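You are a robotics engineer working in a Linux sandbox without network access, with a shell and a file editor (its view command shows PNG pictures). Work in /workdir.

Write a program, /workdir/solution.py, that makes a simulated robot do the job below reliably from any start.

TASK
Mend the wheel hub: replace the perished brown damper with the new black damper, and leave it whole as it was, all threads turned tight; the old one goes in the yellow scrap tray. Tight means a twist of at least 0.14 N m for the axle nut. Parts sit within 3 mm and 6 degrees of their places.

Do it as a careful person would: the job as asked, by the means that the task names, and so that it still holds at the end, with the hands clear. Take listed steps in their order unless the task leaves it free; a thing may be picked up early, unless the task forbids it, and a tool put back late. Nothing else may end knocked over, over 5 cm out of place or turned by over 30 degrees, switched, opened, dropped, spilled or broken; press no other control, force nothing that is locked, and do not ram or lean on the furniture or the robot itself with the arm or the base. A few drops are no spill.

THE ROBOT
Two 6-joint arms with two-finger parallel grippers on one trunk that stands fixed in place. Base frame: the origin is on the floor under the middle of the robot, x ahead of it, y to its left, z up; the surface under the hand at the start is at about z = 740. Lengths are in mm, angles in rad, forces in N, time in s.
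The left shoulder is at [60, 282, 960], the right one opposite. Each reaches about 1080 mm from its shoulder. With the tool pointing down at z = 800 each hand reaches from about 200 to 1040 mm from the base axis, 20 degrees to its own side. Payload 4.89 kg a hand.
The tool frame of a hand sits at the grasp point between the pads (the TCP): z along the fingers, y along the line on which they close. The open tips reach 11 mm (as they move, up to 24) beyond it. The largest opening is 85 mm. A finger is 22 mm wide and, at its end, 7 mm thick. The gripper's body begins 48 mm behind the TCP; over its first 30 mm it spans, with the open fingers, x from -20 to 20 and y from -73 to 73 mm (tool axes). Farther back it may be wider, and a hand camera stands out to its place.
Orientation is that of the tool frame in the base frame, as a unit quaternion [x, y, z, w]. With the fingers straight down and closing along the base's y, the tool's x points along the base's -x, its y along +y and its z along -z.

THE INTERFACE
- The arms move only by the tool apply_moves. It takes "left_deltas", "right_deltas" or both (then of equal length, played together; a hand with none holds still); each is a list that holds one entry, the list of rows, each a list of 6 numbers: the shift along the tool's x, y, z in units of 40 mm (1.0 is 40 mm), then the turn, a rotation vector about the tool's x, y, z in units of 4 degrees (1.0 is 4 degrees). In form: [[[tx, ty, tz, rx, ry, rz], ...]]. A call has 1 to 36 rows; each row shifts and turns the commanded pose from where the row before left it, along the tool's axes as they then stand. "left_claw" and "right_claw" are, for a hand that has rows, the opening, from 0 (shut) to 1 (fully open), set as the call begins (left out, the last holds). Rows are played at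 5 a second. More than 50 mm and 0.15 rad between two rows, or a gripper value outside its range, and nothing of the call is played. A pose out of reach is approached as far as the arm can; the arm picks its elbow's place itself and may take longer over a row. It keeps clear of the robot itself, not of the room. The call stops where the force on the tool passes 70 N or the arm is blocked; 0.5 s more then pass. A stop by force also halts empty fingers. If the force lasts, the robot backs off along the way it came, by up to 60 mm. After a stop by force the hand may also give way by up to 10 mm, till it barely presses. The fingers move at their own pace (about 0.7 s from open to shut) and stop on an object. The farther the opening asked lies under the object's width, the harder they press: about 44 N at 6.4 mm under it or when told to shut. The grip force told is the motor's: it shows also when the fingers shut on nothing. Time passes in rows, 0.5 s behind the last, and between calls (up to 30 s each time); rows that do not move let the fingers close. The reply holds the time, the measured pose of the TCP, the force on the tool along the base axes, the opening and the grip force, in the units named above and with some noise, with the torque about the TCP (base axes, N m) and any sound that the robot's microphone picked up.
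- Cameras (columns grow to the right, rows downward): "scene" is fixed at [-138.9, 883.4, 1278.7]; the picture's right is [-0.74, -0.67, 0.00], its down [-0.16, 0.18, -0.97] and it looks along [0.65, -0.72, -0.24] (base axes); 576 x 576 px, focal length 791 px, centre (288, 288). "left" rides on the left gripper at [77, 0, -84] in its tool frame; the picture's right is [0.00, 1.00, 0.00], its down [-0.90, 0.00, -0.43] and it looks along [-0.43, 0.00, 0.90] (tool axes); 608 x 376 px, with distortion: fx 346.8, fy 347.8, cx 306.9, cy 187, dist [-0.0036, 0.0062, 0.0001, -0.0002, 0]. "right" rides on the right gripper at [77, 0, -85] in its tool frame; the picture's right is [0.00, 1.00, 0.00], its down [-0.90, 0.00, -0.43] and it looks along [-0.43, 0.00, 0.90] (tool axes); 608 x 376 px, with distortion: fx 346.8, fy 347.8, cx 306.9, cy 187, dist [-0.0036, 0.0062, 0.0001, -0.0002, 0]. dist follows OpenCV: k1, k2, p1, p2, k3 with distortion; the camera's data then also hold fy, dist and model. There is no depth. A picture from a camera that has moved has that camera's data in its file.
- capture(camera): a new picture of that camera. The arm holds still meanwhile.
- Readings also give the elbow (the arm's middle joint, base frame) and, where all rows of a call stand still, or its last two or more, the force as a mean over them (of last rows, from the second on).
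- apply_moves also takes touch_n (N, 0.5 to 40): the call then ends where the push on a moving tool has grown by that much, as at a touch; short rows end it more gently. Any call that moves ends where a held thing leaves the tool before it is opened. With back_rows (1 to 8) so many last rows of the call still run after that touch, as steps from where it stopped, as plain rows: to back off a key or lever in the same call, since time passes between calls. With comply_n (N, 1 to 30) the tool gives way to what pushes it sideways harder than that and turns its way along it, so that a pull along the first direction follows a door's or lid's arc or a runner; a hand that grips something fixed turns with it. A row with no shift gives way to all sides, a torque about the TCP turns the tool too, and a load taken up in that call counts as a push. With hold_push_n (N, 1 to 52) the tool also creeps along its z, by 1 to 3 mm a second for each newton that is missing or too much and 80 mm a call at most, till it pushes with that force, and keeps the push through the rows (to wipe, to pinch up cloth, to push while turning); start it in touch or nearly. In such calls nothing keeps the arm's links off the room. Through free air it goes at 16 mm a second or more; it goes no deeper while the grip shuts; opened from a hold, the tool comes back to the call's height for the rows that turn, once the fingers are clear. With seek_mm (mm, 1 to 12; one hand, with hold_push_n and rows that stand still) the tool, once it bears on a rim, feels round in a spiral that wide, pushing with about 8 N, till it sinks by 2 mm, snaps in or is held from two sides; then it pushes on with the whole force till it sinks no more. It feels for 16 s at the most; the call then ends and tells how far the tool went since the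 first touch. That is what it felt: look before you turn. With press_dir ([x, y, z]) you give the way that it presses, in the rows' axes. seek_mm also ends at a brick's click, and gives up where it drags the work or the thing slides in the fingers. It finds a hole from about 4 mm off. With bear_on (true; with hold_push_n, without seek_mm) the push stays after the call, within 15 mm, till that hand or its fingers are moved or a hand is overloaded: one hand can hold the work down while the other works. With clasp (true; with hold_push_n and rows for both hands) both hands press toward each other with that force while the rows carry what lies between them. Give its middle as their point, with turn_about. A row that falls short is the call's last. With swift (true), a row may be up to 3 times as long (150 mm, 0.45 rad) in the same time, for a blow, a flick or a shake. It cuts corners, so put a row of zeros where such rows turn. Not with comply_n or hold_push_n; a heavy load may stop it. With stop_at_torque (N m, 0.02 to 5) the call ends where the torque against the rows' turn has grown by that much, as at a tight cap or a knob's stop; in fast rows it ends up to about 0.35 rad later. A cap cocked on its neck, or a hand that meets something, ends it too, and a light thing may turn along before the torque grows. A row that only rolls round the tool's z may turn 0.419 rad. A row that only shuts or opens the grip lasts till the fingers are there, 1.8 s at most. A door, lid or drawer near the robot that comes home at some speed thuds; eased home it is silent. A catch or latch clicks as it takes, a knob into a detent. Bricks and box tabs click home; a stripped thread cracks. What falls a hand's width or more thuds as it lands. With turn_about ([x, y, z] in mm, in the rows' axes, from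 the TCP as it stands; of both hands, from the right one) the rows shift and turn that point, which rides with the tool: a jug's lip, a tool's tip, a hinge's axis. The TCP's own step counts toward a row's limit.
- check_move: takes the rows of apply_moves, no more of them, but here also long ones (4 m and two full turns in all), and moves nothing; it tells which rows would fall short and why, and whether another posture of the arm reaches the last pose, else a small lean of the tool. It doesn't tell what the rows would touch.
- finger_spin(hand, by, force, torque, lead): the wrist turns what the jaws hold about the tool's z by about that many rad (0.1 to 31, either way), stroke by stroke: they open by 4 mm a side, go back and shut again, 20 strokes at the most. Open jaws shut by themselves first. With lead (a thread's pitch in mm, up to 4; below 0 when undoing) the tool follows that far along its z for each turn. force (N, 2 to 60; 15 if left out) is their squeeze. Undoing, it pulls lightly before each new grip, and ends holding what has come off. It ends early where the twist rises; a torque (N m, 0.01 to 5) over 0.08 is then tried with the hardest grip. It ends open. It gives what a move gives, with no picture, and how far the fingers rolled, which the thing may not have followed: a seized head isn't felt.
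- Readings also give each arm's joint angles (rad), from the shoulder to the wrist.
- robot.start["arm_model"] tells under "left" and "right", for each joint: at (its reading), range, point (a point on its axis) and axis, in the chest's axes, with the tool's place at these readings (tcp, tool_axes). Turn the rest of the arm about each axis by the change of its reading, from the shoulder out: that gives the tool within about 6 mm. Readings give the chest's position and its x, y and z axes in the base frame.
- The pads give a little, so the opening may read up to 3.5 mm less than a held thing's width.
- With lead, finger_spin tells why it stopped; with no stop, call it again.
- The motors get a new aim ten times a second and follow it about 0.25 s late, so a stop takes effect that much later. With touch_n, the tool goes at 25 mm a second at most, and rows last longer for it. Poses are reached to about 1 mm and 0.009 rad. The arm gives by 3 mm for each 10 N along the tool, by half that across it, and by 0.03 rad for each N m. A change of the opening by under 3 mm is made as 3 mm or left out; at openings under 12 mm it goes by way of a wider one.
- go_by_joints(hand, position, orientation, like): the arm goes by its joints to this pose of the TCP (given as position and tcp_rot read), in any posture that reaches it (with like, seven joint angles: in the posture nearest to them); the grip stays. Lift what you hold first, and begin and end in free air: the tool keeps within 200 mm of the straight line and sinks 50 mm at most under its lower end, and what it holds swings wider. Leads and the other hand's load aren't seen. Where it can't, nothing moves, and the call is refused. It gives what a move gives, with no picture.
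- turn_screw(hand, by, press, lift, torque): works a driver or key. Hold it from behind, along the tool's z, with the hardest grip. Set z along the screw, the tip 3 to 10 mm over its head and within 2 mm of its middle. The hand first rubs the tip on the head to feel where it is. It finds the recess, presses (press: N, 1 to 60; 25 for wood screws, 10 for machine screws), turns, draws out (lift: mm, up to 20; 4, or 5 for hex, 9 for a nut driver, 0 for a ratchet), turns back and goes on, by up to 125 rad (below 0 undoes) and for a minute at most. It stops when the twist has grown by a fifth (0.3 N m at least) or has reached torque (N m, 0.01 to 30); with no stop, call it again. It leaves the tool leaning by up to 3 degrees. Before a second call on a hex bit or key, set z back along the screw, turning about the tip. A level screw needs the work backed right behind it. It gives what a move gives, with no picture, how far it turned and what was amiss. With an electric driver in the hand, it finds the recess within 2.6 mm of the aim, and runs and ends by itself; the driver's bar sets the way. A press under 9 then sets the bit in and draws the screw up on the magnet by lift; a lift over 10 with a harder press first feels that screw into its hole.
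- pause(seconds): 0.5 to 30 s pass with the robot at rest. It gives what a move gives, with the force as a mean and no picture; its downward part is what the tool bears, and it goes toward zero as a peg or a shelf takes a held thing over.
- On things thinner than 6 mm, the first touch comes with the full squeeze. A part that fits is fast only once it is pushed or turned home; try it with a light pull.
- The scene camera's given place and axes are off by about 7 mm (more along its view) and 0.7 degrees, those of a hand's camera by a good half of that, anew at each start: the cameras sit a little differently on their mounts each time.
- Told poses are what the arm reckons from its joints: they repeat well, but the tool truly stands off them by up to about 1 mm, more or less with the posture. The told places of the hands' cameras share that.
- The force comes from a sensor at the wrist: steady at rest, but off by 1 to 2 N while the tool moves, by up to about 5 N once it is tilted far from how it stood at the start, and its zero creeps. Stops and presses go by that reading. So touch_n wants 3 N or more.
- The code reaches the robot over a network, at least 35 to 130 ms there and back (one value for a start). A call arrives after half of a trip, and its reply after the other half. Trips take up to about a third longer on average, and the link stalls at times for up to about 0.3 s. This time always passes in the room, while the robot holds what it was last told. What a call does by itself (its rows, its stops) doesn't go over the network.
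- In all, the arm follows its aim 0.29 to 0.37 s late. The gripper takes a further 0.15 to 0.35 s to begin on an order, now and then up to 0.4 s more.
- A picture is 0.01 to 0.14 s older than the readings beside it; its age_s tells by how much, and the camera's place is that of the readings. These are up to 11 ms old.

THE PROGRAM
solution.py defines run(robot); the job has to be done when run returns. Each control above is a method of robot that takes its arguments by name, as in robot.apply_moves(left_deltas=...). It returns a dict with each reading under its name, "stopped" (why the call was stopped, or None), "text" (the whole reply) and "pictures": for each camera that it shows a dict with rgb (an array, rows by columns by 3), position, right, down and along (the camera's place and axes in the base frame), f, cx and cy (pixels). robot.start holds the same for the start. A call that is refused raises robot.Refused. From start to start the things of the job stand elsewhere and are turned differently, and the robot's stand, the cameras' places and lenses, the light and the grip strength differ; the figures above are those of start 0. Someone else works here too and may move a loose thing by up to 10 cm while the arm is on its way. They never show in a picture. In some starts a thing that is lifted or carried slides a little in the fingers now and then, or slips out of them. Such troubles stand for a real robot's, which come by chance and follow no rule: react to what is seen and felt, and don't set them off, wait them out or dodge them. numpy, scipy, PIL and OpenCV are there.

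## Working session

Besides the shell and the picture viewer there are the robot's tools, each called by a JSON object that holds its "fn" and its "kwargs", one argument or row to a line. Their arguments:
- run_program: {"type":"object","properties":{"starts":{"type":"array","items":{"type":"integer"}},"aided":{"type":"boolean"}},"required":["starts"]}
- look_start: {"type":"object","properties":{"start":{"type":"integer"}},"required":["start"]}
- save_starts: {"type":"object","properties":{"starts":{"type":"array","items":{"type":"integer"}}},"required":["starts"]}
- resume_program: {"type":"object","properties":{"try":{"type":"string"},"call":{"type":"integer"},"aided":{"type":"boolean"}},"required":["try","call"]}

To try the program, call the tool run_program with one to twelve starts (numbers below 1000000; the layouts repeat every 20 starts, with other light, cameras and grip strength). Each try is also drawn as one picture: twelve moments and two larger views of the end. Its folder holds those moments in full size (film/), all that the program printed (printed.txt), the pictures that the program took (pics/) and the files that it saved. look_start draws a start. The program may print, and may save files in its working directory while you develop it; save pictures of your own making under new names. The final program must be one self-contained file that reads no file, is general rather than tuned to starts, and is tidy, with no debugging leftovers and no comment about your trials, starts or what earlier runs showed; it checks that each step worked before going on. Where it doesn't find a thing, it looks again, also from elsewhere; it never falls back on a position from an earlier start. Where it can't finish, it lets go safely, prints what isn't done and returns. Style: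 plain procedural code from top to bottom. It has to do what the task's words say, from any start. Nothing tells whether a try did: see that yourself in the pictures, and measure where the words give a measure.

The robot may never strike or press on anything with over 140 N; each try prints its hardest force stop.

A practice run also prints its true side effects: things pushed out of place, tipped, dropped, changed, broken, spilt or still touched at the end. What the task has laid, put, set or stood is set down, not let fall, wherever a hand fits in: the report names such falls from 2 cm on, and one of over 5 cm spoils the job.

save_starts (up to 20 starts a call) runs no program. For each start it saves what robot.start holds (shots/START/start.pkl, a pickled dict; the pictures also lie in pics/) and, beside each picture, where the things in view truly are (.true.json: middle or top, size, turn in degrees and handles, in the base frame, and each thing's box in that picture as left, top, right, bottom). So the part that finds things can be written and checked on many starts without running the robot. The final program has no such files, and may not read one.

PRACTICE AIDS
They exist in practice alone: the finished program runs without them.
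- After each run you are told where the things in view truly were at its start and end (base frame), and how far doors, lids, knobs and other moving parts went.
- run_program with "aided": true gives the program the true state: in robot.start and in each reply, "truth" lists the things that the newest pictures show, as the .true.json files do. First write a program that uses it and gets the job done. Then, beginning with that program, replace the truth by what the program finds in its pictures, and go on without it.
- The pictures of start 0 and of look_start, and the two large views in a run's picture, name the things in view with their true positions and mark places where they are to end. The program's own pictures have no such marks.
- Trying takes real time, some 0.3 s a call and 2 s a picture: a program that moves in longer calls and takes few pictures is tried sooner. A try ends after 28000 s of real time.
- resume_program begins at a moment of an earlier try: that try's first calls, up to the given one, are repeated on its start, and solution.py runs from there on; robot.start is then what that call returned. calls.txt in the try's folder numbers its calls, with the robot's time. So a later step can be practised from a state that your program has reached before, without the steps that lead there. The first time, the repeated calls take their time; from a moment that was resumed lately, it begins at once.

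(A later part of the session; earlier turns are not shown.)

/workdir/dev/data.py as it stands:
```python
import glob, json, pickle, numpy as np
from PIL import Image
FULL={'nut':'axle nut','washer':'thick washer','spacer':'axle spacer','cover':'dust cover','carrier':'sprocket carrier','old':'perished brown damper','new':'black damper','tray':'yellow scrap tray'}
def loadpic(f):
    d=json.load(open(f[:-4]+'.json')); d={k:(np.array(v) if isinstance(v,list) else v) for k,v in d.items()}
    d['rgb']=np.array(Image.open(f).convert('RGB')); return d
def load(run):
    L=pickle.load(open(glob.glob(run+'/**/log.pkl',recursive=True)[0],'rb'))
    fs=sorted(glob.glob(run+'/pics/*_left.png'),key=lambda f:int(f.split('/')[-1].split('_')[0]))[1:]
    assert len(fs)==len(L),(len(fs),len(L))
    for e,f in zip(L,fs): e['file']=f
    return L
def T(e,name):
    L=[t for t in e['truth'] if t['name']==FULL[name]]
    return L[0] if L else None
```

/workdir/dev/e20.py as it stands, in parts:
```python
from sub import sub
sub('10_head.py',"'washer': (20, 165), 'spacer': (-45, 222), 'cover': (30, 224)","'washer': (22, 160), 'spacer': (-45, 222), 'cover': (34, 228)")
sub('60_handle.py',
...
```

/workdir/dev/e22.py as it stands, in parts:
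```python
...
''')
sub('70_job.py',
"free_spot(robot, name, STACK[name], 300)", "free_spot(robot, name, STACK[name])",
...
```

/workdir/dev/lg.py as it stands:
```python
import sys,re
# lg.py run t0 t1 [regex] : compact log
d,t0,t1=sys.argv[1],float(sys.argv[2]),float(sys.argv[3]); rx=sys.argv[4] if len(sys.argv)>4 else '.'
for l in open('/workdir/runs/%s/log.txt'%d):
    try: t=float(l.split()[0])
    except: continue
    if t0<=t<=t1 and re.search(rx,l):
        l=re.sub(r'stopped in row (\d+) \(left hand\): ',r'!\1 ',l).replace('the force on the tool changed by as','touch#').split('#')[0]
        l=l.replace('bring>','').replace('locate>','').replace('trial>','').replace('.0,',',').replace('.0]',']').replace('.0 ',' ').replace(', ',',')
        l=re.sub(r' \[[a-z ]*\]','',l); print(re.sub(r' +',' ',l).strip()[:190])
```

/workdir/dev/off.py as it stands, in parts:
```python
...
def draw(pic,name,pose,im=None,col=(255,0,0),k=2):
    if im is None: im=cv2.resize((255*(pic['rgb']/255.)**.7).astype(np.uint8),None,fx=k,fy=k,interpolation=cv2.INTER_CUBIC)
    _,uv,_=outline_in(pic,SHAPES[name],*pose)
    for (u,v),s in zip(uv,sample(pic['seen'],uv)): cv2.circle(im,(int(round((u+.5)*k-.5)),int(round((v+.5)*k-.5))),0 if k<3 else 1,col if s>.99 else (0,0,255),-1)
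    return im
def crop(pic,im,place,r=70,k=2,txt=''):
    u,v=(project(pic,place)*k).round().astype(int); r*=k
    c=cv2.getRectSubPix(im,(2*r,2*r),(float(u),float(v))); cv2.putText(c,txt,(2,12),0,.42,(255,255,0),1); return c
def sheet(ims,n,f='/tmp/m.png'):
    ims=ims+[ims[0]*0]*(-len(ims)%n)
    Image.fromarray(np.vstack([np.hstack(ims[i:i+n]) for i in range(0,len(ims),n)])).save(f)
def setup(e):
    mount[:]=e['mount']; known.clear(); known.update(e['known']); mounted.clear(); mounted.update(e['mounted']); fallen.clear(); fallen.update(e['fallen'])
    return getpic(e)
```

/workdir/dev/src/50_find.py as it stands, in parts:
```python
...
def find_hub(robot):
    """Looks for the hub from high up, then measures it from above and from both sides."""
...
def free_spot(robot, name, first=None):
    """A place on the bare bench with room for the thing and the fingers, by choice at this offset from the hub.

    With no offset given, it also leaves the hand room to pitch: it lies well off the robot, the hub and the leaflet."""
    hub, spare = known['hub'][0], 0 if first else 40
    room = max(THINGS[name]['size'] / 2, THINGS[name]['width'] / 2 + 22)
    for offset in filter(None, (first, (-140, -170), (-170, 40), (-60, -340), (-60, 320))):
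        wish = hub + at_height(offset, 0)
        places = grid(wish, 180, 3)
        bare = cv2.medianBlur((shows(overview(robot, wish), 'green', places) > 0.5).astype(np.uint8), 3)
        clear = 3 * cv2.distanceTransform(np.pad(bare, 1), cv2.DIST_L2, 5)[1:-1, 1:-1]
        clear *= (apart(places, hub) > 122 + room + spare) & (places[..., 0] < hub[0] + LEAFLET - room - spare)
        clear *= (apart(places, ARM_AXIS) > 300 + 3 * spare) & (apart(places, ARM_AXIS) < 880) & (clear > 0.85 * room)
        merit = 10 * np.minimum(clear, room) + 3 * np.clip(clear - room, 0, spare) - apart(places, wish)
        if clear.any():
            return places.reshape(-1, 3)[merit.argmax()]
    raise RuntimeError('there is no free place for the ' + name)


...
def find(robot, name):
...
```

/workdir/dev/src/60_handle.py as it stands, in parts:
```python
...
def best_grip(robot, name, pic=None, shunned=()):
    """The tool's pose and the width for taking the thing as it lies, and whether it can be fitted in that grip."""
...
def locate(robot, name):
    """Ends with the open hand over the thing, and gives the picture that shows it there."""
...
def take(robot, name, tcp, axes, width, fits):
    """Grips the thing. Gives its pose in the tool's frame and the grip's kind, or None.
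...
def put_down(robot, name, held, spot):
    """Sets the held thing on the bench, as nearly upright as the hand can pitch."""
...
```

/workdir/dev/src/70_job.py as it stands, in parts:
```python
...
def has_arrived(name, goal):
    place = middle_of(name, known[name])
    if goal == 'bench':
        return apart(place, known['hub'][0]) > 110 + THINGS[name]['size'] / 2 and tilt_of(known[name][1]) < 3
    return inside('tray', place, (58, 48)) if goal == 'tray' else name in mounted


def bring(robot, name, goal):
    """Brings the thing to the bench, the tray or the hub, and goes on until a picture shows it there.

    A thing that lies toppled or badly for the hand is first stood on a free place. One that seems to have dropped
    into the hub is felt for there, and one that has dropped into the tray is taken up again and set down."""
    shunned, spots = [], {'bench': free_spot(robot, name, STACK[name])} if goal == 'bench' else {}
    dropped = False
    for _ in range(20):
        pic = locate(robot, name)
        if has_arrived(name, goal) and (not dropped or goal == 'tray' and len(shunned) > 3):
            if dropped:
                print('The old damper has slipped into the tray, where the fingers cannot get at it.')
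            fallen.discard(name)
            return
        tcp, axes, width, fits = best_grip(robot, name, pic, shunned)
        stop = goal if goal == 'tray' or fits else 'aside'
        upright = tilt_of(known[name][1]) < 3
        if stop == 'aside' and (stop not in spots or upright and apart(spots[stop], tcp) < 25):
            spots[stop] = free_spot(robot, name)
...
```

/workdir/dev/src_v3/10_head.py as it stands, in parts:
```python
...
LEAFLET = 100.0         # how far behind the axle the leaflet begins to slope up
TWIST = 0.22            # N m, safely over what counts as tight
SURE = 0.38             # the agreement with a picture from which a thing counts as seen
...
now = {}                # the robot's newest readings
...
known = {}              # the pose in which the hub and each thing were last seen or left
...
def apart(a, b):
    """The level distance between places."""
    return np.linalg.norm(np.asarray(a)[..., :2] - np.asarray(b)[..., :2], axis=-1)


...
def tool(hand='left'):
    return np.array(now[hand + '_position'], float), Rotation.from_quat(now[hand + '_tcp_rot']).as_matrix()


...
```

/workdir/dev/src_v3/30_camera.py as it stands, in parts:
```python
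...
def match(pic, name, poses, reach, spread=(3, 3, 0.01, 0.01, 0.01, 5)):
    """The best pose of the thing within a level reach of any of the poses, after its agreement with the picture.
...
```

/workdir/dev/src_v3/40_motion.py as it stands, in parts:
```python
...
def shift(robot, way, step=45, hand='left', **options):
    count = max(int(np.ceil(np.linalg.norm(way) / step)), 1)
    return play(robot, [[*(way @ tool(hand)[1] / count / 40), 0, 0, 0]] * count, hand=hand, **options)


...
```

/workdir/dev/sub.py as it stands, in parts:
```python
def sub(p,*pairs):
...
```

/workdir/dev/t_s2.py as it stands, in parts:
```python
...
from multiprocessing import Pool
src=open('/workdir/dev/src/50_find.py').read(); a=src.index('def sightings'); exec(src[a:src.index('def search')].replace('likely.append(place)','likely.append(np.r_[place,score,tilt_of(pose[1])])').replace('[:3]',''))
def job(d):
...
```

```bash
cd /workdir/dev && cat > e24.py <<'E'
from sub import sub
sub('70_job.py',
"""    for _ in range(20):
        pic = locate(robot, name)
        if has_arrived(name, goal) and (not dropped or goal == 'tray' and len(shunned) > 3):
""",
"""    for attempt in range(20):
        if goal == 'tray' and name in fallen:
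            find(robot, 'tray')
        pic = locate(robot, name)
        if has_arrived(name, goal) and (not dropped or goal == 'tray' and attempt > 2):
""")
sub('50_find.py',
"""        clear *= (apart(places, hub) > 122 + room + spare) & (places[..., 0] < hub[0] + LEAFLET - room - spare)
""",
"""        ahead = places[..., 0] - hub[0]
        clear *= np.min([apart(places, hub) - 122, LEAFLET - ahead, FRONT_EDGE + ahead], 0) > room + spare
""",
"it lies well off the robot, the hub and the leaflet.", "it lies well off the robot, the hub and the edges.")
sub('10_head.py',
"TWIST = 0.22 ", "FRONT_EDGE = 240.0      # how far before the axle the bench ends\nTWIST = 0.22 ")
E
python3 e24.py; cat > x_spot.py <<'E'
# ---- practice only: where the spare spots fall
def run(robot):
    now.update(robot.start)
    shift(robot, [430, -520, 1180] - tool('right')[0], hand='right')
    find_hub(robot); find(robot,'new damper'); find(robot,'tray')
    s=free_spot(robot,'new damper'); print('spot',(s-known['hub'][0]).round(),now['t'])
    pic=locate(robot,'new damper'); g=best_grip(robot,'new damper',pic); h=take(robot,'new damper',*g)
    put_down(robot,'new damper',h,s); pic=locate(robot,'new damper'); print(g[2:],best_grip(robot,'new damper',pic)[2:])
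E
./build.sh; cat off.py | head -30; (time python3 t_s2.py 020 3) 2>&1 | tail -30
```

```text
1380 solution.py
import sys,glob,time; sys.path.insert(0,'/workdir/dev')
from data import *
for f in sorted(glob.glob('/workdir/dev/src/*.py')): exec(compile(open(f).read(),f,'exec'))
np.set_printoptions(suppress=True,linewidth=200,precision=2)
FULL.update({'old damper':FULL['old'],'new damper':FULL['new']})
def getpic(e):
    now.update(left_position=e['p'],left_tcp_rot=Rotation.from_matrix(e['R']).as_quat(),left_gripper_width=e['w'])
    return prepare(loadpic(e['file']))
def tpose(e,n):
    t=T(e,n)
    if t is None: return None
    return np.array([*t['centre'][:2],t['foot_top_z'][0]]),turn_by(UP*(t['yaw']+(90 if n=='carrier' else 0)))
def draw(pic,name,pose,im=None,col=(255,0,0),k=2):
    if im is None: im=cv2.resize((255*(pic['rgb']/255.)**.7).astype(np.uint8),None,fx=k,fy=k,interpolation=cv2.INTER_CUBIC)
    _,uv,_=outline_in(pic,SHAPES[name],*pose)
    for (u,v),s in zip(uv,sample(pic['seen'],uv)): cv2.circle(im,(int(round((u+.5)*k-.5)),int(round((v+.5)*k-.5))),0 if k<3 else 1,col if s>.99 else (0,0,255),-1)
    return im
def crop(pic,im,place,r=70,k=2,txt=''):
    u,v=(project(pic,place)*k).round().astype(int); r*=k
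    c=cv2.getRectSubPix(im,(2*r,2*r),(float(u),float(v))); cv2.putText(c,txt,(2,12),0,.42,(255,255,0),1); return c
def sheet(ims,n,f='/tmp/m.png'):
    ims=ims+[ims[0]*0]*(-len(ims)%n)
    Image.fromarray(np.vstack([np.hstack(ims[i:i+n]) for i in range(0,len(ims),n)])).save(f)
def setup(e):
    mount[:]=e['mount']; known.clear(); known.update(e['known']); mounted.clear(); mounted.update(e['mounted']); fallen.clear(); fallen.update(e['fallen'])
    return getpic(e)
47#70 was t0 T0.00 t0 F0.26 [1, -195, 6, 0]
47#79 was t0 T0.82 t0 F0.67 [30, 66, 10, 0]
47#83 was t0 T0.00 t0 F0.28 [81, -197, 2, 0]
47#114 spa t90 T0.42 t90 F0.42 [-6, 30, 109, 0]
47#117 spa t90 T0.39 t90 F0.40 [-6, 30, 109, 0]
47#127 spa t0 T0.00 t0 F0.45 [-7, 29, 109, 0]
47#129 spa t0 T0.00 t0 F0.44 [-7, 29, 109, 0]
47#133 spa t0 T0.57 t0 F0.53 [-6, 28, 109, 0]
47#140 spa t90 T0.36 t90 F0.41 [-8, 29, 109, 0]
47#142 spa t90 T0.35 t90 F0.41 [-8, 30, 109, 0]
47#147 spa t90 T0.42 t90 F0.37 [108, 294, 11, 90]
47#154 spa t90 T0.41 t90 F0.44 [-8, 29, 109, 0]
47#157 spa t90 T0.44 t0 F0.42 [-8, 29, 109, 0]
47#168 cov t0 T0.60 t0 F0.68 [0, 0, 127, 0]
47#171 cov t0 T0.46 t180 F0.67 [0, -1, 127, 0]
47#176 cov t0 T0.00 t0 F0.38 [73, 102, 6, 0]
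47#179 cov t0 T0.00 t0 F0.00 
47#182 cov - T0.00 t0 F0.48 [-290, 382, 21, 89]
47#188 cov t0 T0.64 t0 F0.67 [-1, 0, 127, 0]
47#192 cov t0 T0.00 t0 F0.37 [72, 102, 6, 0]
47#195 cov t0 T0.00 t0 F0.00 
47#198 cov - T0.00 t0 F0.47 [-289, 381, 21, 90]
47#205 cov t0 T0.57 t0 F0.74 [0, 0, 127, 0]
47#208 cov t0 T0.00 t0 F0.37 [71, 103, 6, 0]
47#211 cov t0 T0.00 t0 F0.00 
261 time 0.9 3.1578400135040283

real	2m24.942s
user	4m19.944s
sys	0m0.551s
```

{"fn": "run_program", "kwargs": {
  "starts": [200,201,202,203,204,205,206,207,208,209,210,211],
  "aided": true
}}

```text
start 200: the program ran to its end; ended at 595 s after 408 calls; force stops 0; side effects: none; picture: runs/028_start200/film.png
truly, at the start (base frame, mm): black damper middle [596.0, -42.0, 753.0], turned 70.0 degrees; sprocket carrier middle [737.0, 55.0, 836.0], turned -90.0 degrees; dust cover middle [737.0, 55.0, 867.0], turned -90.0 degrees; axle spacer middle [737.0, 55.0, 882.0], turned -90.0 degrees; thick washer middle [737.0, 55.0, 893.0], turned -90.0 degrees; axle nut middle [737.0, 55.0, 900.0], turned -90.0 degrees; hub scrap top [698.0, -185.0, 744.0], turned -19.0 degrees; yellow scrap tray middle [698.0, -185.0, 757.0], turned -19.0 degrees; green roller middle [622.0, -450.0, 758.0], turned -90.0 degrees; green roller middle [687.0, -450.0, 758.0], turned -90.0 degrees; green roller middle [752.0, -450.0, 758.0], turned -90.0 degrees; green roller middle [622.0, -520.0, 758.0], turned -90.0 degrees; roller board middle [687.0, -485.0, 746.0], turned -90.0 degrees; ribbed board middle [597.0, 255.0, 748.0], turned -90.0 degrees; green roller middle [687.0, -520.0, 758.0], turned -90.0 degrees; green roller middle [752.0, -520.0, 758.0], turned -90.0 degrees
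truly, at the end (base frame, mm): sprocket carrier middle [737.0, 55.0, 836.0], turned -90.0 degrees; dust cover middle [737.0, 55.0, 867.0], turned -92.0 degrees; axle spacer middle [737.0, 54.0, 882.0], turned -90.0 degrees; thick washer middle [737.0, 55.0, 893.0], turned -91.0 degrees; axle nut middle [737.0, 55.0, 900.0], turned 58.0 degrees; perished brown damper middle [698.0, -186.0, 757.0], turned -109.0 degrees; hub scrap top [698.0, -185.0, 744.0], turned -19.0 degrees; leaflet middle [954.0, 77.0, 873.0], turned -93.0 degrees; yellow scrap tray middle [698.0, -185.0, 757.0], turned -19.0 degrees; ribbed board middle [597.0, 255.0, 748.0], turned -90.0 degrees
The hub is mended and its nut is tight.
t 595.4 twist 0.23

start 201: the program ran to its end; ended at 599 s after 401 calls; force stops 0; side effects: none; picture: runs/028_start201/film.png
truly, at the start (base frame, mm): black damper middle [309.0, 96.0, 753.0], turned 145.0 degrees; sprocket carrier middle [487.0, 205.0, 836.0], turned -90.0 degrees; dust cover middle [487.0, 205.0, 867.0], turned -90.0 degrees; axle spacer middle [487.0, 205.0, 882.0], turned -90.0 degrees; thick washer middle [487.0, 205.0, 893.0], turned -90.0 degrees; axle nut middle [487.0, 205.0, 900.0], turned -90.0 degrees; hub scrap top [515.0, 25.0, 744.0], turned -176.0 degrees; leaflet middle [722.0, 276.0, 873.0], turned -89.0 degrees
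truly, at the end (base frame, mm): sprocket carrier middle [487.0, 206.0, 836.0], turned -90.0 degrees; dust cover middle [487.0, 206.0, 867.0], turned -91.0 degrees; axle spacer middle [487.0, 205.0, 882.0], turned -92.0 degrees; thick washer middle [487.0, 206.0, 893.0], turned -91.0 degrees; axle nut middle [487.0, 205.0, 900.0], turned -3.0 degrees; perished brown damper middle [516.0, 24.0, 757.0], turned 96.0 degrees; hub scrap top [515.0, 25.0, 744.0], turned -176.0 degrees; leaflet middle [722.0, 276.0, 873.0], turned -89.0 degrees; yellow scrap tray middle [515.0, 25.0, 757.0], turned -176.0 degrees; ribbed board middle [347.0, 405.0, 748.0], turned -90.0 degrees; green roller middle [437.0, -370.0, 758.0], turned -90.0 degrees
The hub is mended and its nut is tight.
t 598.6 twist 0.26

start 202: the program ran to its end; ended at 595 s after 382 calls; force stops 0; side effects: none; picture: runs/028_start202/film.png
truly, at the start (base frame, mm): black damper middle [287.0, 210.0, 753.0], turned 114.0 degrees; sprocket carrier middle [437.0, 305.0, 836.0], turned -90.0 degrees; dust cover middle [437.0, 305.0, 867.0], turned -90.0 degrees; axle spacer middle [437.0, 305.0, 882.0], turned -90.0 degrees; thick washer middle [437.0, 305.0, 893.0], turned -90.0 degrees; axle nut middle [437.0, 305.0, 900.0], turned -90.0 degrees; hub scrap top [459.0, 136.0, 744.0], turned -92.0 degrees; ribbed board middle [297.0, 505.0, 748.0], turned -90.0 degrees; yellow scrap tray middle [459.0, 136.0, 757.0], turned -92.0 degrees
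truly, at the end (base frame, mm): sprocket carrier middle [437.0, 306.0, 836.0], turned -90.0 degrees; dust cover middle [437.0, 305.0, 867.0], turned -90.0 degrees; axle spacer middle [437.0, 305.0, 882.0], turned -91.0 degrees; thick washer middle [437.0, 305.0, 893.0], turned -90.0 degrees; axle nut middle [437.0, 305.0, 900.0], turned 178.0 degrees; perished brown damper middle [459.0, 135.0, 757.0], turned 178.0 degrees; hub scrap top [459.0, 136.0, 744.0], turned -92.0 degrees; leaflet middle [671.0, 336.0, 873.0], turned -90.0 degrees; yellow scrap tray middle [459.0, 136.0, 757.0], turned -92.0 degrees; ribbed board middle [297.0, 505.0, 748.0], turned -90.0 degrees; ramp plate middle [449.0, -635.0, 764.0], turned -65.0 degrees; leaflet middle [686.0, -435.0, 873.0], turned -90.0 degrees; white slide middle [302.0, -585.0, 757.0], turned 0.0 degrees
The hub is mended and its nut is tight.
t 595.3 twist 0.23

start 203: the program ran to its end; ended at 521 s after 276 calls; force stops 0; side effects: none; picture: runs/028_start203/film.png
truly, at the start (base frame, mm): black damper middle [373.0, 115.0, 753.0], turned 30.0 degrees; sprocket carrier middle [537.0, 255.0, 836.0], turned -90.0 degrees; dust cover middle [537.0, 255.0, 867.0], turned -90.0 degrees; axle spacer middle [537.0, 255.0, 882.0], turned -90.0 degrees; thick washer middle [537.0, 255.0, 893.0], turned -90.0 degrees; axle nut middle [537.0, 255.0, 900.0], turned -90.0 degrees; hub scrap top [577.0, 5.0, 744.0], turned -90.0 degrees; yellow scrap tray middle [577.0, 5.0, 757.0], turned -90.0 degrees; ribbed board middle [397.0, 455.0, 748.0], turned -90.0 degrees; green roller middle [487.0, -250.0, 758.0], turned -90.0 degrees; green roller middle [422.0, -250.0, 758.0], turned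 -90.0 degrees; green roller middle [552.0, -250.0, 758.0], turned -90.0 degrees
truly, at the end (base frame, mm): black damper middle [373.0, 115.0, 753.0], turned 30.0 degrees; black damper middle [575.0, 255.0, 815.0], turned 0.0 degrees; black damper middle [537.0, 293.0, 815.0], turned 90.0 degrees; black damper middle [499.0, 255.0, 815.0], turned -180.0 degrees; sprocket carrier middle [551.0, 396.0, 776.0], turned -74.0 degrees; dust cover middle [572.0, 485.0, 746.0], turned -90.0 degrees; axle spacer middle [494.0, 477.0, 749.0], turned -81.0 degrees; axle nut middle [456.0, 453.0, 745.0], turned 126.0 degrees; perished brown damper middle [537.0, 217.0, 815.0], turned -90.0 degrees; hub scrap top [577.0, 5.0, 744.0], turned -90.0 degrees; green roller middle [422.0, -250.0, 758.0], turned -90.0 degrees; green roller middle [487.0, -250.0, 758.0], turned -90.0 degrees; yellow scrap tray middle [577.0, 5.0, 757.0], turned -90.0 degrees; green roller middle [552.0, -250.0, 758.0], turned -90.0 degrees; roller board middle [487.0, -285.0, 746.0], turned -90.0 degrees; green roller middle [422.0, -320.0, 758.0], turned -90.0 degrees
Stopped: the carrier was not found. Not done: take off the carrier, find the old damper, put the old damper in the tray, fit the new damper, fit the carrier, fit the cover, fit the spacer, fit the washer, fit the nut, tighten the nut.
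t 520.4 259 SLIP carrier [ -7. 182. 242.] T[551.0, 396.0] z714.0 y-74 t22

start 204: the program ran to its end; ended at 592 s after 422 calls; force stops 0; side effects: none; picture: runs/028_start204/film.png
truly, at the start (base frame, mm): black damper middle [544.0, -48.0, 753.0], turned -31.0 degrees; black damper middle [687.0, 143.0, 815.0], turned 90.0 degrees; black damper middle [649.0, 105.0, 815.0], turned -180.0 degrees; sprocket carrier middle [687.0, 105.0, 836.0], turned -90.0 degrees; dust cover middle [687.0, 105.0, 867.0], turned -90.0 degrees; axle spacer middle [687.0, 105.0, 882.0], turned -90.0 degrees; thick washer middle [687.0, 105.0, 893.0], turned -90.0 degrees; axle nut middle [687.0, 105.0, 900.0], turned -90.0 degrees; hub scrap top [727.0, -145.0, 744.0], turned -90.0 degrees; yellow scrap tray middle [727.0, -145.0, 757.0], turned -90.0 degrees; ribbed board middle [547.0, 305.0, 748.0], turned -90.0 degrees
truly, at the end (base frame, mm): black damper middle [687.0, 143.0, 815.0], turned 90.0 degrees; black damper middle [649.0, 105.0, 815.0], turned 180.0 degrees; sprocket carrier middle [688.0, 105.0, 836.0], turned -90.0 degrees; dust cover middle [687.0, 105.0, 867.0], turned -90.0 degrees; axle spacer middle [687.0, 105.0, 882.0], turned -84.0 degrees; thick washer middle [687.0, 106.0, 893.0], turned -89.0 degrees; axle nut middle [687.0, 105.0, 900.0], turned -3.0 degrees; perished brown damper middle [726.0, -144.0, 757.0], turned -180.0 degrees; hub scrap top [727.0, -145.0, 744.0], turned -90.0 degrees; leaflet middle [928.0, 118.0, 873.0], turned -91.0 degrees; ribbed board middle [547.0, 305.0, 748.0], turned -90.0 degrees; yellow scrap tray middle [727.0, -145.0, 757.0], turned -90.0 degrees; green roller middle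 [572.0, -470.0, 758.0], turned -90.0 degrees
The hub is mended and its nut is tight.
t 592.0 twist 0.25

start 205: the program ran to its end; ended at 639 s after 413 calls; force stops 0; side effects: none; picture: runs/028_start205/film.png
truly, at the start (base frame, mm): black damper middle [611.0, -160.0, 753.0], turned 63.0 degrees; black damper middle [687.0, 143.0, 815.0], turned 90.0 degrees; black damper middle [649.0, 105.0, 815.0], turned -180.0 degrees; sprocket carrier middle [687.0, 105.0, 836.0], turned -90.0 degrees; dust cover middle [687.0, 105.0, 867.0], turned -90.0 degrees; axle spacer middle [687.0, 105.0, 882.0], turned -90.0 degrees; thick washer middle [687.0, 105.0, 893.0], turned -90.0 degrees; axle nut middle [687.0, 105.0, 900.0], turned -90.0 degrees; hub scrap top [606.0, -54.0, 744.0], turned 1.0 degrees; ribbed board middle [547.0, 305.0, 748.0], turned -90.0 degrees; yellow scrap tray middle [606.0, -54.0, 757.0], turned 1.0 degrees
truly, at the end (base frame, mm): black damper middle [687.0, 143.0, 815.0], turned 90.0 degrees; black damper middle [649.0, 105.0, 815.0], turned -180.0 degrees; sprocket carrier middle [688.0, 105.0, 836.0], turned -90.0 degrees; dust cover middle [687.0, 105.0, 867.0], turned -91.0 degrees; axle spacer middle [687.0, 105.0, 882.0], turned -90.0 degrees; thick washer middle [687.0, 105.0, 893.0], turned -90.0 degrees; axle nut middle [687.0, 105.0, 900.0], turned 59.0 degrees; perished brown damper middle [607.0, -55.0, 757.0], turned 91.0 degrees; hub scrap top [606.0, -54.0, 744.0], turned 1.0 degrees; leaflet middle [928.0, 217.0, 873.0], turned -88.0 degrees; yellow scrap tray middle [606.0, -54.0, 757.0], turned 1.0 degrees; ribbed board middle [547.0, 305.0, 748.0], turned -90.0 degrees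; green roller middle [572.0, -470.0, 758.0], turned -90.0 degrees
The hub is mended and its nut is tight.
t 638.5 twist 0.27

start 206: the program ran to its end; ended at 590 s after 394 calls; force stops 0; side effects: none; picture: runs/028_start206/film.png
truly, at the start (base frame, mm): black damper middle [574.0, -162.0, 753.0], turned -153.0 degrees; sprocket carrier middle [637.0, 55.0, 836.0], turned -90.0 degrees; dust cover middle [637.0, 55.0, 867.0], turned -90.0 degrees; axle spacer middle [637.0, 55.0, 882.0], turned -90.0 degrees; thick washer middle [637.0, 55.0, 893.0], turned -90.0 degrees; axle nut middle [637.0, 55.0, 900.0], turned -90.0 degrees; hub scrap top [452.0, -49.0, 744.0], turned -86.0 degrees; ribbed board middle [497.0, 255.0, 748.0], turned -90.0 degrees
truly, at the end (base frame, mm): sprocket carrier middle [637.0, 56.0, 836.0], turned -90.0 degrees; dust cover middle [638.0, 55.0, 867.0], turned -91.0 degrees; axle spacer middle [637.0, 55.0, 882.0], turned -90.0 degrees; thick washer middle [637.0, 55.0, 893.0], turned -90.0 degrees; axle nut middle [637.0, 55.0, 900.0], turned 59.0 degrees; perished brown damper middle [450.0, -49.0, 757.0], turned -177.0 degrees; hub scrap top [452.0, -49.0, 744.0], turned -86.0 degrees; leaflet middle [872.0, 164.0, 873.0], turned -91.0 degrees; yellow scrap tray middle [452.0, -49.0, 757.0], turned -86.0 degrees; ribbed board middle [497.0, 255.0, 748.0], turned -90.0 degrees; green roller middle [522.0, -520.0, 758.0], turned -90.0 degrees; green roller middle [522.0, -450.0, 758.0], turned -90.0 degrees
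The hub is mended and its nut is tight.
t 590.3 324 SLIP carrier [-10. 316. 140.] T[629.0, 371.0] z740.0 y-89 t0; twist 0.25

start 207: the program ran to its end; ended at 579 s after 403 calls; force stops 0; side effects: none; picture: runs/028_start207/film.png
truly, at the start (base frame, mm): black damper middle [449.0, -12.0, 753.0], turned -59.0 degrees; sprocket carrier middle [637.0, 155.0, 836.0], turned -90.0 degrees; dust cover middle [637.0, 155.0, 867.0], turned -90.0 degrees; axle spacer middle [637.0, 155.0, 882.0], turned -90.0 degrees; thick washer middle [637.0, 155.0, 893.0], turned -90.0 degrees; axle nut middle [637.0, 155.0, 900.0], turned -90.0 degrees; hub scrap top [677.0, -95.0, 744.0], turned -90.0 degrees; ribbed board middle [497.0, 355.0, 748.0], turned -90.0 degrees; yellow scrap tray middle [677.0, -95.0, 757.0], turned -90.0 degrees; green roller middle [522.0, -350.0, 758.0], turned -90.0 degrees; green roller middle [587.0, -350.0, 758.0], turned -90.0 degrees
truly, at the end (base frame, mm): sprocket carrier middle [636.0, 155.0, 836.0], turned -90.0 degrees; dust cover middle [637.0, 155.0, 867.0], turned -90.0 degrees; axle spacer middle [637.0, 155.0, 882.0], turned -138.0 degrees; thick washer middle [637.0, 155.0, 893.0], turned -90.0 degrees; axle nut middle [637.0, 155.0, 900.0], turned 15.0 degrees; perished brown damper middle [675.0, -95.0, 757.0], turned -180.0 degrees; hub scrap top [677.0, -95.0, 744.0], turned -90.0 degrees; leaflet middle [857.0, 259.0, 873.0], turned -83.0 degrees; ribbed board middle [497.0, 355.0, 748.0], turned -90.0 degrees; yellow scrap tray middle [677.0, -95.0, 757.0], turned -90.0 degrees; green roller middle [522.0, -420.0, 758.0], turned -90.0 degrees
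The hub is mended and its nut is tight.
t 579.2 376 SLIP spacer [-45. 221. 186.] T[592.0, 376.0] z740.0 y-137 t0; twist 0.23

start 208: the program ran to its end; ended at 562 s after 389 calls; force stops 0; side effects: none; picture: runs/028_start208/film.png
truly, at the start (base frame, mm): black damper middle [307.0, -97.0, 753.0], turned 128.0 degrees; sprocket carrier middle [437.0, 205.0, 836.0], turned -90.0 degrees; dust cover middle [437.0, 205.0, 867.0], turned -90.0 degrees; axle spacer middle [437.0, 205.0, 882.0], turned -90.0 degrees; thick washer middle [437.0, 205.0, 893.0], turned -90.0 degrees; axle nut middle [437.0, 205.0, 900.0], turned -90.0 degrees; hub scrap top [436.0, 1.0, 744.0], turned -10.0 degrees; leaflet middle [662.0, 325.0, 873.0], turned -91.0 degrees; ribbed board middle [297.0, 405.0, 748.0], turned -90.0 degrees; yellow scrap tray middle [436.0, 1.0, 757.0], turned -10.0 degrees
truly, at the end (base frame, mm): sprocket carrier middle [437.0, 206.0, 836.0], turned -90.0 degrees; dust cover middle [438.0, 205.0, 867.0], turned -90.0 degrees; axle spacer middle [437.0, 205.0, 882.0], turned -91.0 degrees; thick washer middle [438.0, 205.0, 893.0], turned -91.0 degrees; axle nut middle [437.0, 205.0, 900.0], turned 56.0 degrees; perished brown damper middle [437.0, 1.0, 757.0], turned -100.0 degrees; hub scrap top [436.0, 1.0, 744.0], turned -10.0 degrees; leaflet middle [662.0, 325.0, 873.0], turned -91.0 degrees; yellow scrap tray middle [436.0, 1.0, 757.0], turned -10.0 degrees; ribbed board middle [297.0, 405.0, 748.0], turned -90.0 degrees; leaflet middle [686.0, -535.0, 873.0], turned -90.0 degrees; green roller middle [452.0, -370.0, 758.0], turned -90.0 degrees; green roller middle [387.0, -370.0, 758.0], turned -90.0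 degrees
The hub is mended and its nut is tight.
t 561.7 twist 0.31

start 209: the program ran to its end; ended at 1004 s after 670 calls; force stops 0; side effects: none; picture: runs/028_start209/film.png
truly, at the start (base frame, mm): black damper middle [591.0, -185.0, 753.0], turned 173.0 degrees; sprocket carrier middle [787.0, 5.0, 836.0], turned -90.0 degrees; dust cover middle [787.0, 5.0, 867.0], turned -90.0 degrees; axle spacer middle [787.0, 5.0, 882.0], turned -90.0 degrees; thick washer middle [787.0, 5.0, 893.0], turned -90.0 degrees; axle nut middle [787.0, 5.0, 900.0], turned -90.0 degrees; hub scrap top [795.0, -181.0, 744.0], turned 44.0 degrees
truly, at the end (base frame, mm): sprocket carrier middle [787.0, 4.0, 836.0], turned -90.0 degrees; dust cover middle [787.0, 5.0, 867.0], turned -99.0 degrees; axle spacer middle [787.0, 5.0, 882.0], turned -90.0 degrees; thick washer middle [787.0, 5.0, 893.0], turned -91.0 degrees; axle nut middle [787.0, 5.0, 900.0], turned 58.0 degrees; perished brown damper middle [794.0, -184.0, 757.0], turned 135.0 degrees; hub scrap top [795.0, -182.0, 744.0], turned 44.0 degrees; leaflet middle [1005.0, 92.0, 873.0], turned -87.0 degrees; yellow scrap tray middle [795.0, -182.0, 757.0], turned 44.0 degrees; ribbed board middle [647.0, 205.0, 748.0], turned -90.0 degrees
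The hub is mended and its nut is tight.
t 1004.2 twist 0.30

start 210: the program ran to its end; ended at 600 s after 401 calls; force stops 0; side effects: none; picture: runs/028_start210/film.png
truly, at the start (base frame, mm): black damper middle [690.0, -158.0, 753.0], turned -48.0 degrees; sprocket carrier middle [787.0, 105.0, 836.0], turned -90.0 degrees; dust cover middle [787.0, 105.0, 867.0], turned -90.0 degrees; axle spacer middle [787.0, 105.0, 882.0], turned -90.0 degrees; thick washer middle [787.0, 105.0, 893.0], turned -90.0 degrees; axle nut middle [787.0, 105.0, 900.0], turned -90.0 degrees; hub scrap top [827.0, -145.0, 744.0], turned -90.0 degrees; ribbed board middle [647.0, 305.0, 748.0], turned -90.0 degrees
truly, at the end (base frame, mm): sprocket carrier middle [787.0, 105.0, 836.0], turned -90.0 degrees; dust cover middle [787.0, 105.0, 867.0], turned -90.0 degrees; axle spacer middle [787.0, 105.0, 882.0], turned -90.0 degrees; thick washer middle [787.0, 105.0, 893.0], turned -90.0 degrees; axle nut middle [787.0, 105.0, 900.0], turned 12.0 degrees; perished brown damper middle [825.0, -149.0, 757.0], turned 173.0 degrees; hub scrap top [827.0, -145.0, 744.0], turned -90.0 degrees; leaflet middle [994.0, 147.0, 873.0], turned -89.0 degrees; ribbed board middle [647.0, 305.0, 748.0], turned -90.0 degrees; yellow scrap tray middle [827.0, -145.0, 757.0], turned -90.0 degrees
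The hub is mended and its nut is tight.
t 600.3 twist 0.23

start 211: the program ran to its end; ended at 626 s after 431 calls; force stops 0; side effects: none; picture: runs/028_start211/film.png
truly, at the start (base frame, mm): black damper middle [520.0, 183.0, 753.0], turned -145.0 degrees; sprocket carrier middle [487.0, 305.0, 836.0], turned -90.0 degrees; dust cover middle [487.0, 305.0, 867.0], turned -90.0 degrees; axle spacer middle [487.0, 305.0, 882.0], turned -90.0 degrees; thick washer middle [487.0, 305.0, 893.0], turned -90.0 degrees; axle nut middle [487.0, 305.0, 900.0], turned -90.0 degrees; hub scrap top [394.0, 51.0, 744.0], turned 170.0 degrees; yellow scrap tray middle [394.0, 51.0, 757.0], turned 170.0 degrees; green roller middle [502.0, -200.0, 758.0], turned -90.0 degrees; green roller middle [437.0, -200.0, 758.0], turned -90.0 degrees; green roller middle [372.0, -200.0, 758.0], turned -90.0 degrees; roller board middle [437.0, -235.0, 746.0], turned -90.0 degrees; green roller middle [502.0, -270.0, 758.0], turned -90.0 degrees; green roller middle [437.0, -270.0, 758.0], turned -90.0 degrees; ribbed board middle [347.0, 505.0, 748.0], turned -90.0 degrees; green roller middle [372.0, -270.0, 758.0], turned -90.0 degrees
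truly, at the end (base frame, mm): sprocket carrier middle [487.0, 305.0, 836.0], turned -90.0 degrees; dust cover middle [487.0, 304.0, 867.0], turned -83.0 degrees; axle spacer middle [487.0, 305.0, 882.0], turned -75.0 degrees; thick washer middle [486.0, 305.0, 893.0], turned -91.0 degrees; axle nut middle [487.0, 305.0, 900.0], turned 132.0 degrees; leaflet middle [704.0, 359.0, 873.0], turned -93.0 degrees; ribbed board middle [347.0, 505.0, 748.0], turned -90.0 degrees; yellow scrap tray middle [394.0, 51.0, 757.0], turned 170.0 degrees; white slide middle [352.0, -585.0, 757.0], turned 0.0 degrees; ramp plate middle [499.0, -635.0, 764.0], turned -65.0 degrees; white slide middle [352.0, -635.0, 757.0], turned 0.0 degrees
The hub is mended and its nut is tight.
t 625.8 twist 0.34
```

```bash
cd /workdir/dev; python3 tk.py 028_start203 245 530 1200; python3 lg.py 028_start203 259 330 'PIC|sightings|seen_at' | cut -c1-120 | head -24; python3 tk.py 028_start209 250 800 2200;  python3 tk.py 028_start211 255 300 600; python3 - <<'E'
exec(open('/workdir/dev/off.py').read())
L=load('/workdir/runs/028_start203'); ims=[]
for i,e in enumerate(L):
    if e['t']>259 and len(ims)<6 and T(e,'carrier'):
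        pic=setup(e); t=T(e,'carrier'); im=cv2.resize(pic['rgb'],None,fx=2,fy=2); ims.append(crop(pic,im,np.array(t['centre']),110,2,str(i)))
sheet(ims,3)
E
```

```text
== 028_start203 
248#23 see 0.59 0,0,811 t0{0,0 z811 t0}; grip 0,0,867 y-0 w42.0; SLIP -7,182,982{13,140 z714 t22}; 
274#26 see 0.15 19,145,740 t0{13,140 z713 t22}; per 0.23 6,131,754 t25; 
434#50 see 0.15 18,149,740 t0; per 0.24 9,145,749 t12; 
449#53 see 0.15 18,145,740 t0; per 0.22 4,131,758 t25; 
480#56 see 0.16 19,145,740 t0; per 0.23 4,130,757 t26; 
507#61 see 0.16 19,149,740 t0; per 0.25 16,137,752 t12
263 PIC 24 search>overview carrier
263 sightings carrier [[559,403,765]] (3.1s)
267.3 PIC 25 search>overview carrier
267.3 seen_at carrier 0.25 [550.9 397.1 740. ] y14 t0 T[551,396] z713 y-74 t22 (0.9s)
274.6 PIC 26 look_closely carrier
274.6 seen_at carrier 0.15 [557.5 401. 740. ] y59.9 t0 T[551,396] z713 y-74 t22 (0.7s)
279.4 PIC 27 search>overview carrier
279.4 sightings carrier (2.3s)
283.6 PIC 28 search>overview carrier
283.6 sightings carrier (15.6s)
302.1 PIC 29 search>overview carrier
302.1 sightings carrier (3.5s)
309.1 PIC 30 search>overview carrier
309.1 sightings carrier (3.0s)
315.4 PIC 31 search>overview carrier
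315.4 sightings carrier (1.7s)
322.1 PIC 32 search>overview carrier
322.1 sightings carrier (1.8s)
326.3 PIC 33 search>overview carrier
326.3 sightings carrier (1.0s)
329.4 PIC 34 search>overview carrier
329.4 sightings carrier (2.5s)
== 028_start209 drop -9,316,796 y-0 w53.6{-8,316 z740 t0}; 
256#24 see 0.64 -9,316,740 t0; 
266#26 see 0.64 0,-38,802 t0{1,-38 z802 t0}; grip 0,-45,841 y90 w49.6; drop -147,-158,781 y0 w62.0{-141,-158 z740 t0}; 
379#48 see 0.60 -142,-157,740 t0; grip -150,-158,779 y6 w49.6; drop -152,-152,781 y0 w62.0{-144,-153 z740 t0}; 
482#66 see 0.60 -146,-153,740 t0; grip -154,-152,779 y-6 w49.6; drop -144,-169,780 y-0 w62.0{-134,-170 z740 t0}; 
590#89 see 0.62 -136,-170,740 t0; grip -144,-169,780 y-0 w49.6{-135,-170 z740 t0}; drop -3,-177,784 y-45 w62.0{8,-189 z744 t0}; 
677#105 see 0.62 7,-188,744 t0; 
682#106 see 0.52 -196,-190,740 t0{-194,-190 z740 t0}; grip -204,-189,779 y-7 w49.6; drop 0,-46,841 y90 w62.0{1,-38 z802 t0}; 
707#109 see 0.61 0,-38,802 t0; 
714#110 see 0.63 -9,316,740 t0{-8,316 z740 t0}; grip -9,317,797 y-0 w42.0; drop 0,0,867 y0 w53.6{1,-1 z811 t0}; 
742#113 see 0.59 0,0,811 t0; 
748#114 see 0.73 34,227,740 t0{35,227 z740 t0}; grip 34,227,763 y0 w42.0{36,227 z740 t0}; drop 0,0,883 y0 w54.4{0,0 z861 t0}; 
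771#117 see 0.61 0,0,861 t0; 
776#118 see 0.65 -44,222,740 t0{-42,221 z740 t0}; grip -45,222,766 y0 w22.0; drop -1,0,900 y0 w34.0{1,0 z873 t0}; 
797#121 see 0.67 0,0,873 t0
== 028_start211 
258#26 see 0.61 0,-38,802 t0{1,-38 z802 t0}; grip 0,-45,841 y90 w49.6{0,-38 z802 t0}; drop -94,-263,784 y80 w62.4{-93,-256 z744 t0}; 
278#29 see 0.70 -94,-256,744 t0; 
289#30 see 0.70 33,-122,740 t0{34,-122 z740 t0}
```

View /tmp/m.png

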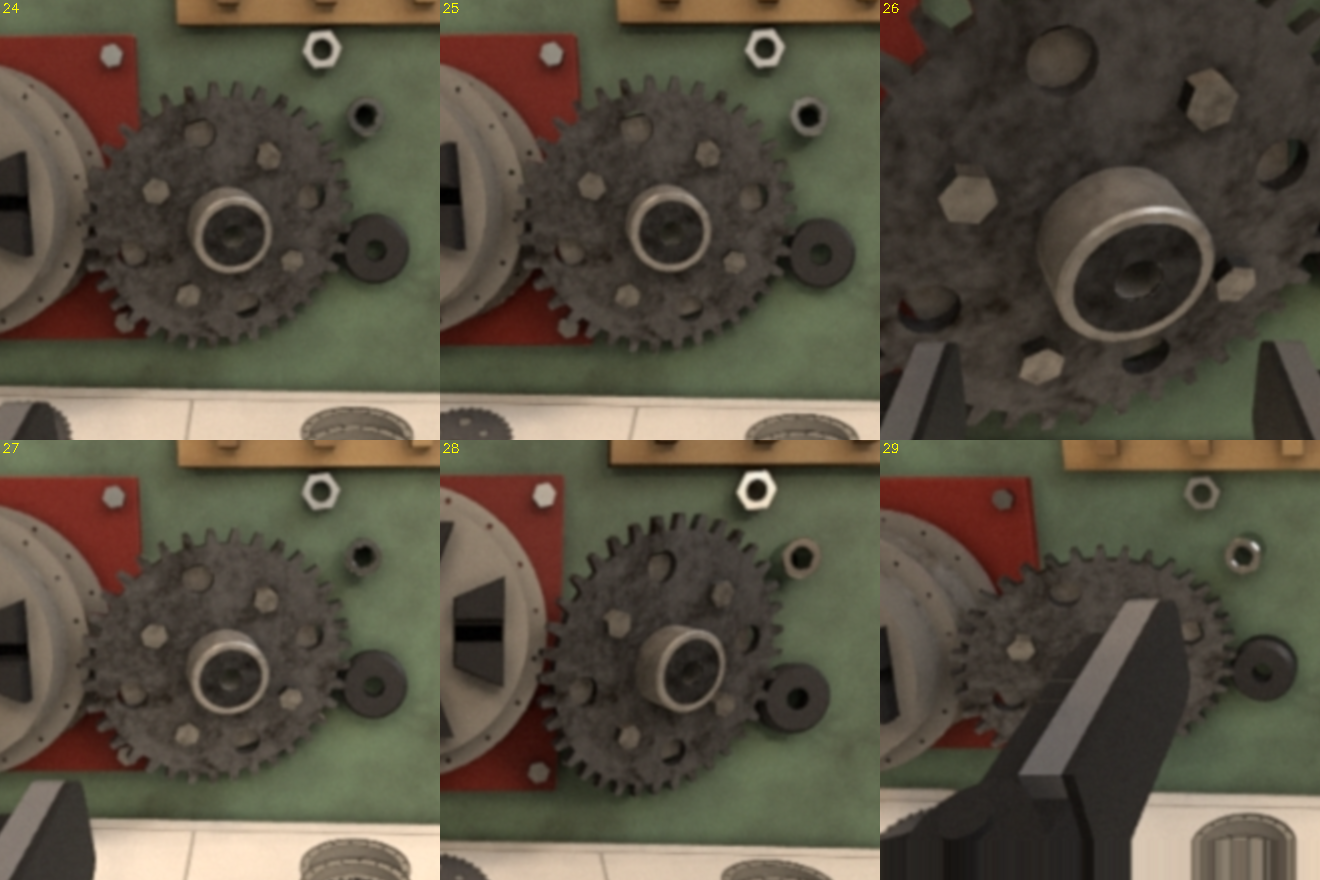

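```bash
cd /workdir/dev && python3 lg.py 028_start209 272 300 | cut -c1-175; python3 lg.py 028_start209 300 680 'match tray' | cut -c1-60 | awk '{printf "%s %s | ",$1,$4}'; echo; grep -h "match tray" ../runs/02[4-8]*/log.txt | awk '{print $4}' | sort -n | awk '{a[NR]=$1} END{for(i=1;i<=NR;i+=6) printf "%s ",a[i]}'; python3 - <<'E'
exec(open('/workdir/dev/off.py').read())
L=load('/workdir/runs/028_start209'); ims=[]
for i,e in enumerate(L):
    if 'tray_is' in e['tag'] and (len(ims)<1 or e['t']>660):
        pic=setup(e); s,p=match(pic,'tray',[known['tray']],8); ims.append(draw(pic,'tray',p,k=1)); print(i,s)
sheet(ims[:4],2)
E
```

```text
272.6 take>grip p[786.3 -40.5 841. ] y90 w49.6 g30 F[0.3,-0.3,3.3] Mz0.01 T[787,-33] z802 y-90 t0
274 put_in_tray>carry>move p[786. -40.5 880.4] y90 w49.6 g30 F[0.4,-0.5,-0.3] Mz0.00 T[786,-33] z841 y-90 t0
275.6 put_in_tray>carry>move p[ 783.3 -136.1 881.4] y90 w49.6 g30 F[0.5,-0.5,0] Mz0.00 T[784,-128] z842 y-90 t0 left hand out of reach,approached as far as the arm can: row 4 
276.8 put_in_tray>carry>move p[ 782. -136.8 881.4] y83 w49.6 g30 F[-0.2,0,0.1] Mz0.01 T[783,-129] z842 y-97 t1 left hand out of reach,approached as far as the arm can: row 2 (
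278.2 put_in_tray>carry>move p[ 780.3 -139. 875.7] y69 w49.6 g29 F[0.3,-0.4,-0.2] Mz0.01 T[784,-131] z837 y-111 t2 left hand out of reach,approached as far as the arm can: row
278.2 PIC 27 put_in_tray>tray_is_there old damper
278.2 match tray 0.76 [ 793.3 -181.2 740. ] y43.6 t0 T[795,-181] z740 y44 t0 (0.0s)
283.6 put_in_tray>lower>shift p[ 780.9 -139.8 814.2] y69 w49.6 g30 F[0.9,-0.4,1.3] Mz0.02 T[784,-132] z775 y-111 t2 !23 touch
284.8 put_in_tray>find>search>overview>rise>shift p[ 779.9 -138.5 885.1] y69 w49.6 g30 F[0.5,-0.5,-0.5] Mz0.00 T[784,-131] z846 y-111 t2 left hand out of reach,approached as f
287.8 put_in_tray>find>search>overview>move p[ 669. -58.5 1059.8] y-0 w49.6 g29 F[1.2,-1.1,-0.8] Mz-0.04 T[670,-59] z1017 y180 t15
287.8 PIC 28 put_in_tray>find>search>overview old damper
287.8 sightings tray [[793,-180,757]] (0.2s)
289.2 put_in_tray>find>search>overview>move p[ 645.8 -87.8 1060.4] y-0 w49.6 g30 F[0.8,-0.9,-0.2] Mz-0.01 T[647,-88] z1017 y-180 t14
289.2 PIC 29 put_in_tray>find>search>overview old damper
289.2 seen_at tray 0.36 [ 788.8 -178.3 740. ] y48.1 t0 T[795,-181] z740 y44 t0 (0.1s)
290.9 put_in_tray>carry>move p[ 652.6 -86.6 1091.5] y-0 w49.6 g30 F[0.6,-1.4,-0.4] Mz-0.05 T[654,-87] z1048 y-180 t14 left hand out of reach,approached as far as the arm can: 
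294 put_in_tray>carry>move p[655.8 -88.7 881.8] y-0 w49.6 g30 F[0.4,-1.1,-0.4] Mz-0.02 T[657,-89] z839 y-180 t14
295.4 put_in_tray>carry>move p[ 718.9 -129.7 880.4] y-0 w49.6 g30 F[0.5,-1.4,-0.6] Mz-0.04 T[720,-130] z837 y-180 t14 left hand out of reach,approached as far as the arm can: 
297.9 put_in_tray>carry>move p[ 779.2 -169.3 881.9] y-42 w49.6 g30 F[-0.6,-0.2,0.3] Mz0.04 T[789,-178] z842 y138 t13
299.1 put_in_tray>carry>move p[ 778.2 -170. 838.2] y-42 w49.6 g30 F[-0.2,-0.2,0.4] Mz0.03 T[789,-179] z799 y138 t13
299.1 PIC 30 put_in_tray>tray_is_there old damper
299.1 match tray 0.34 [ 795. -183.4 740. ] y47.8 t0 T[795,-181] z740 y44 t0 (0.0s)
304.3 0.18 | 320.6 0.43 | 325.8 0.17 | 350.3 0.41 | 355.6 0.13 | 394 0.32 | 399.1 0.12 | 415.4 0.34 | 420.6 0.18 | 437.5 0.39 | 442.6 0.14 | 459.2 0.30 | 497.3 0.41 | 502.4 0.16 | 519.1 0.34 | 524.4 0.17 | 548.1 0.30 | 567.1 0.32 | 604 0.41 | 609.1 0.18 | 625.3 0.39 | 630.5 0.27 | 646.7 0.46 | 651.9 0.22 | 668.2 0.59 | 673.3 0.60 | 
0.08 0.17 0.27 0.34 0.40 0.41 0.42 0.43 0.45 0.46 0.47 0.53 0.59 0.61 0.62 0.63 0.64 0.65 0.66 0.71 0.76 27 0.75724435
103 0.58565
104 0.5993282
```

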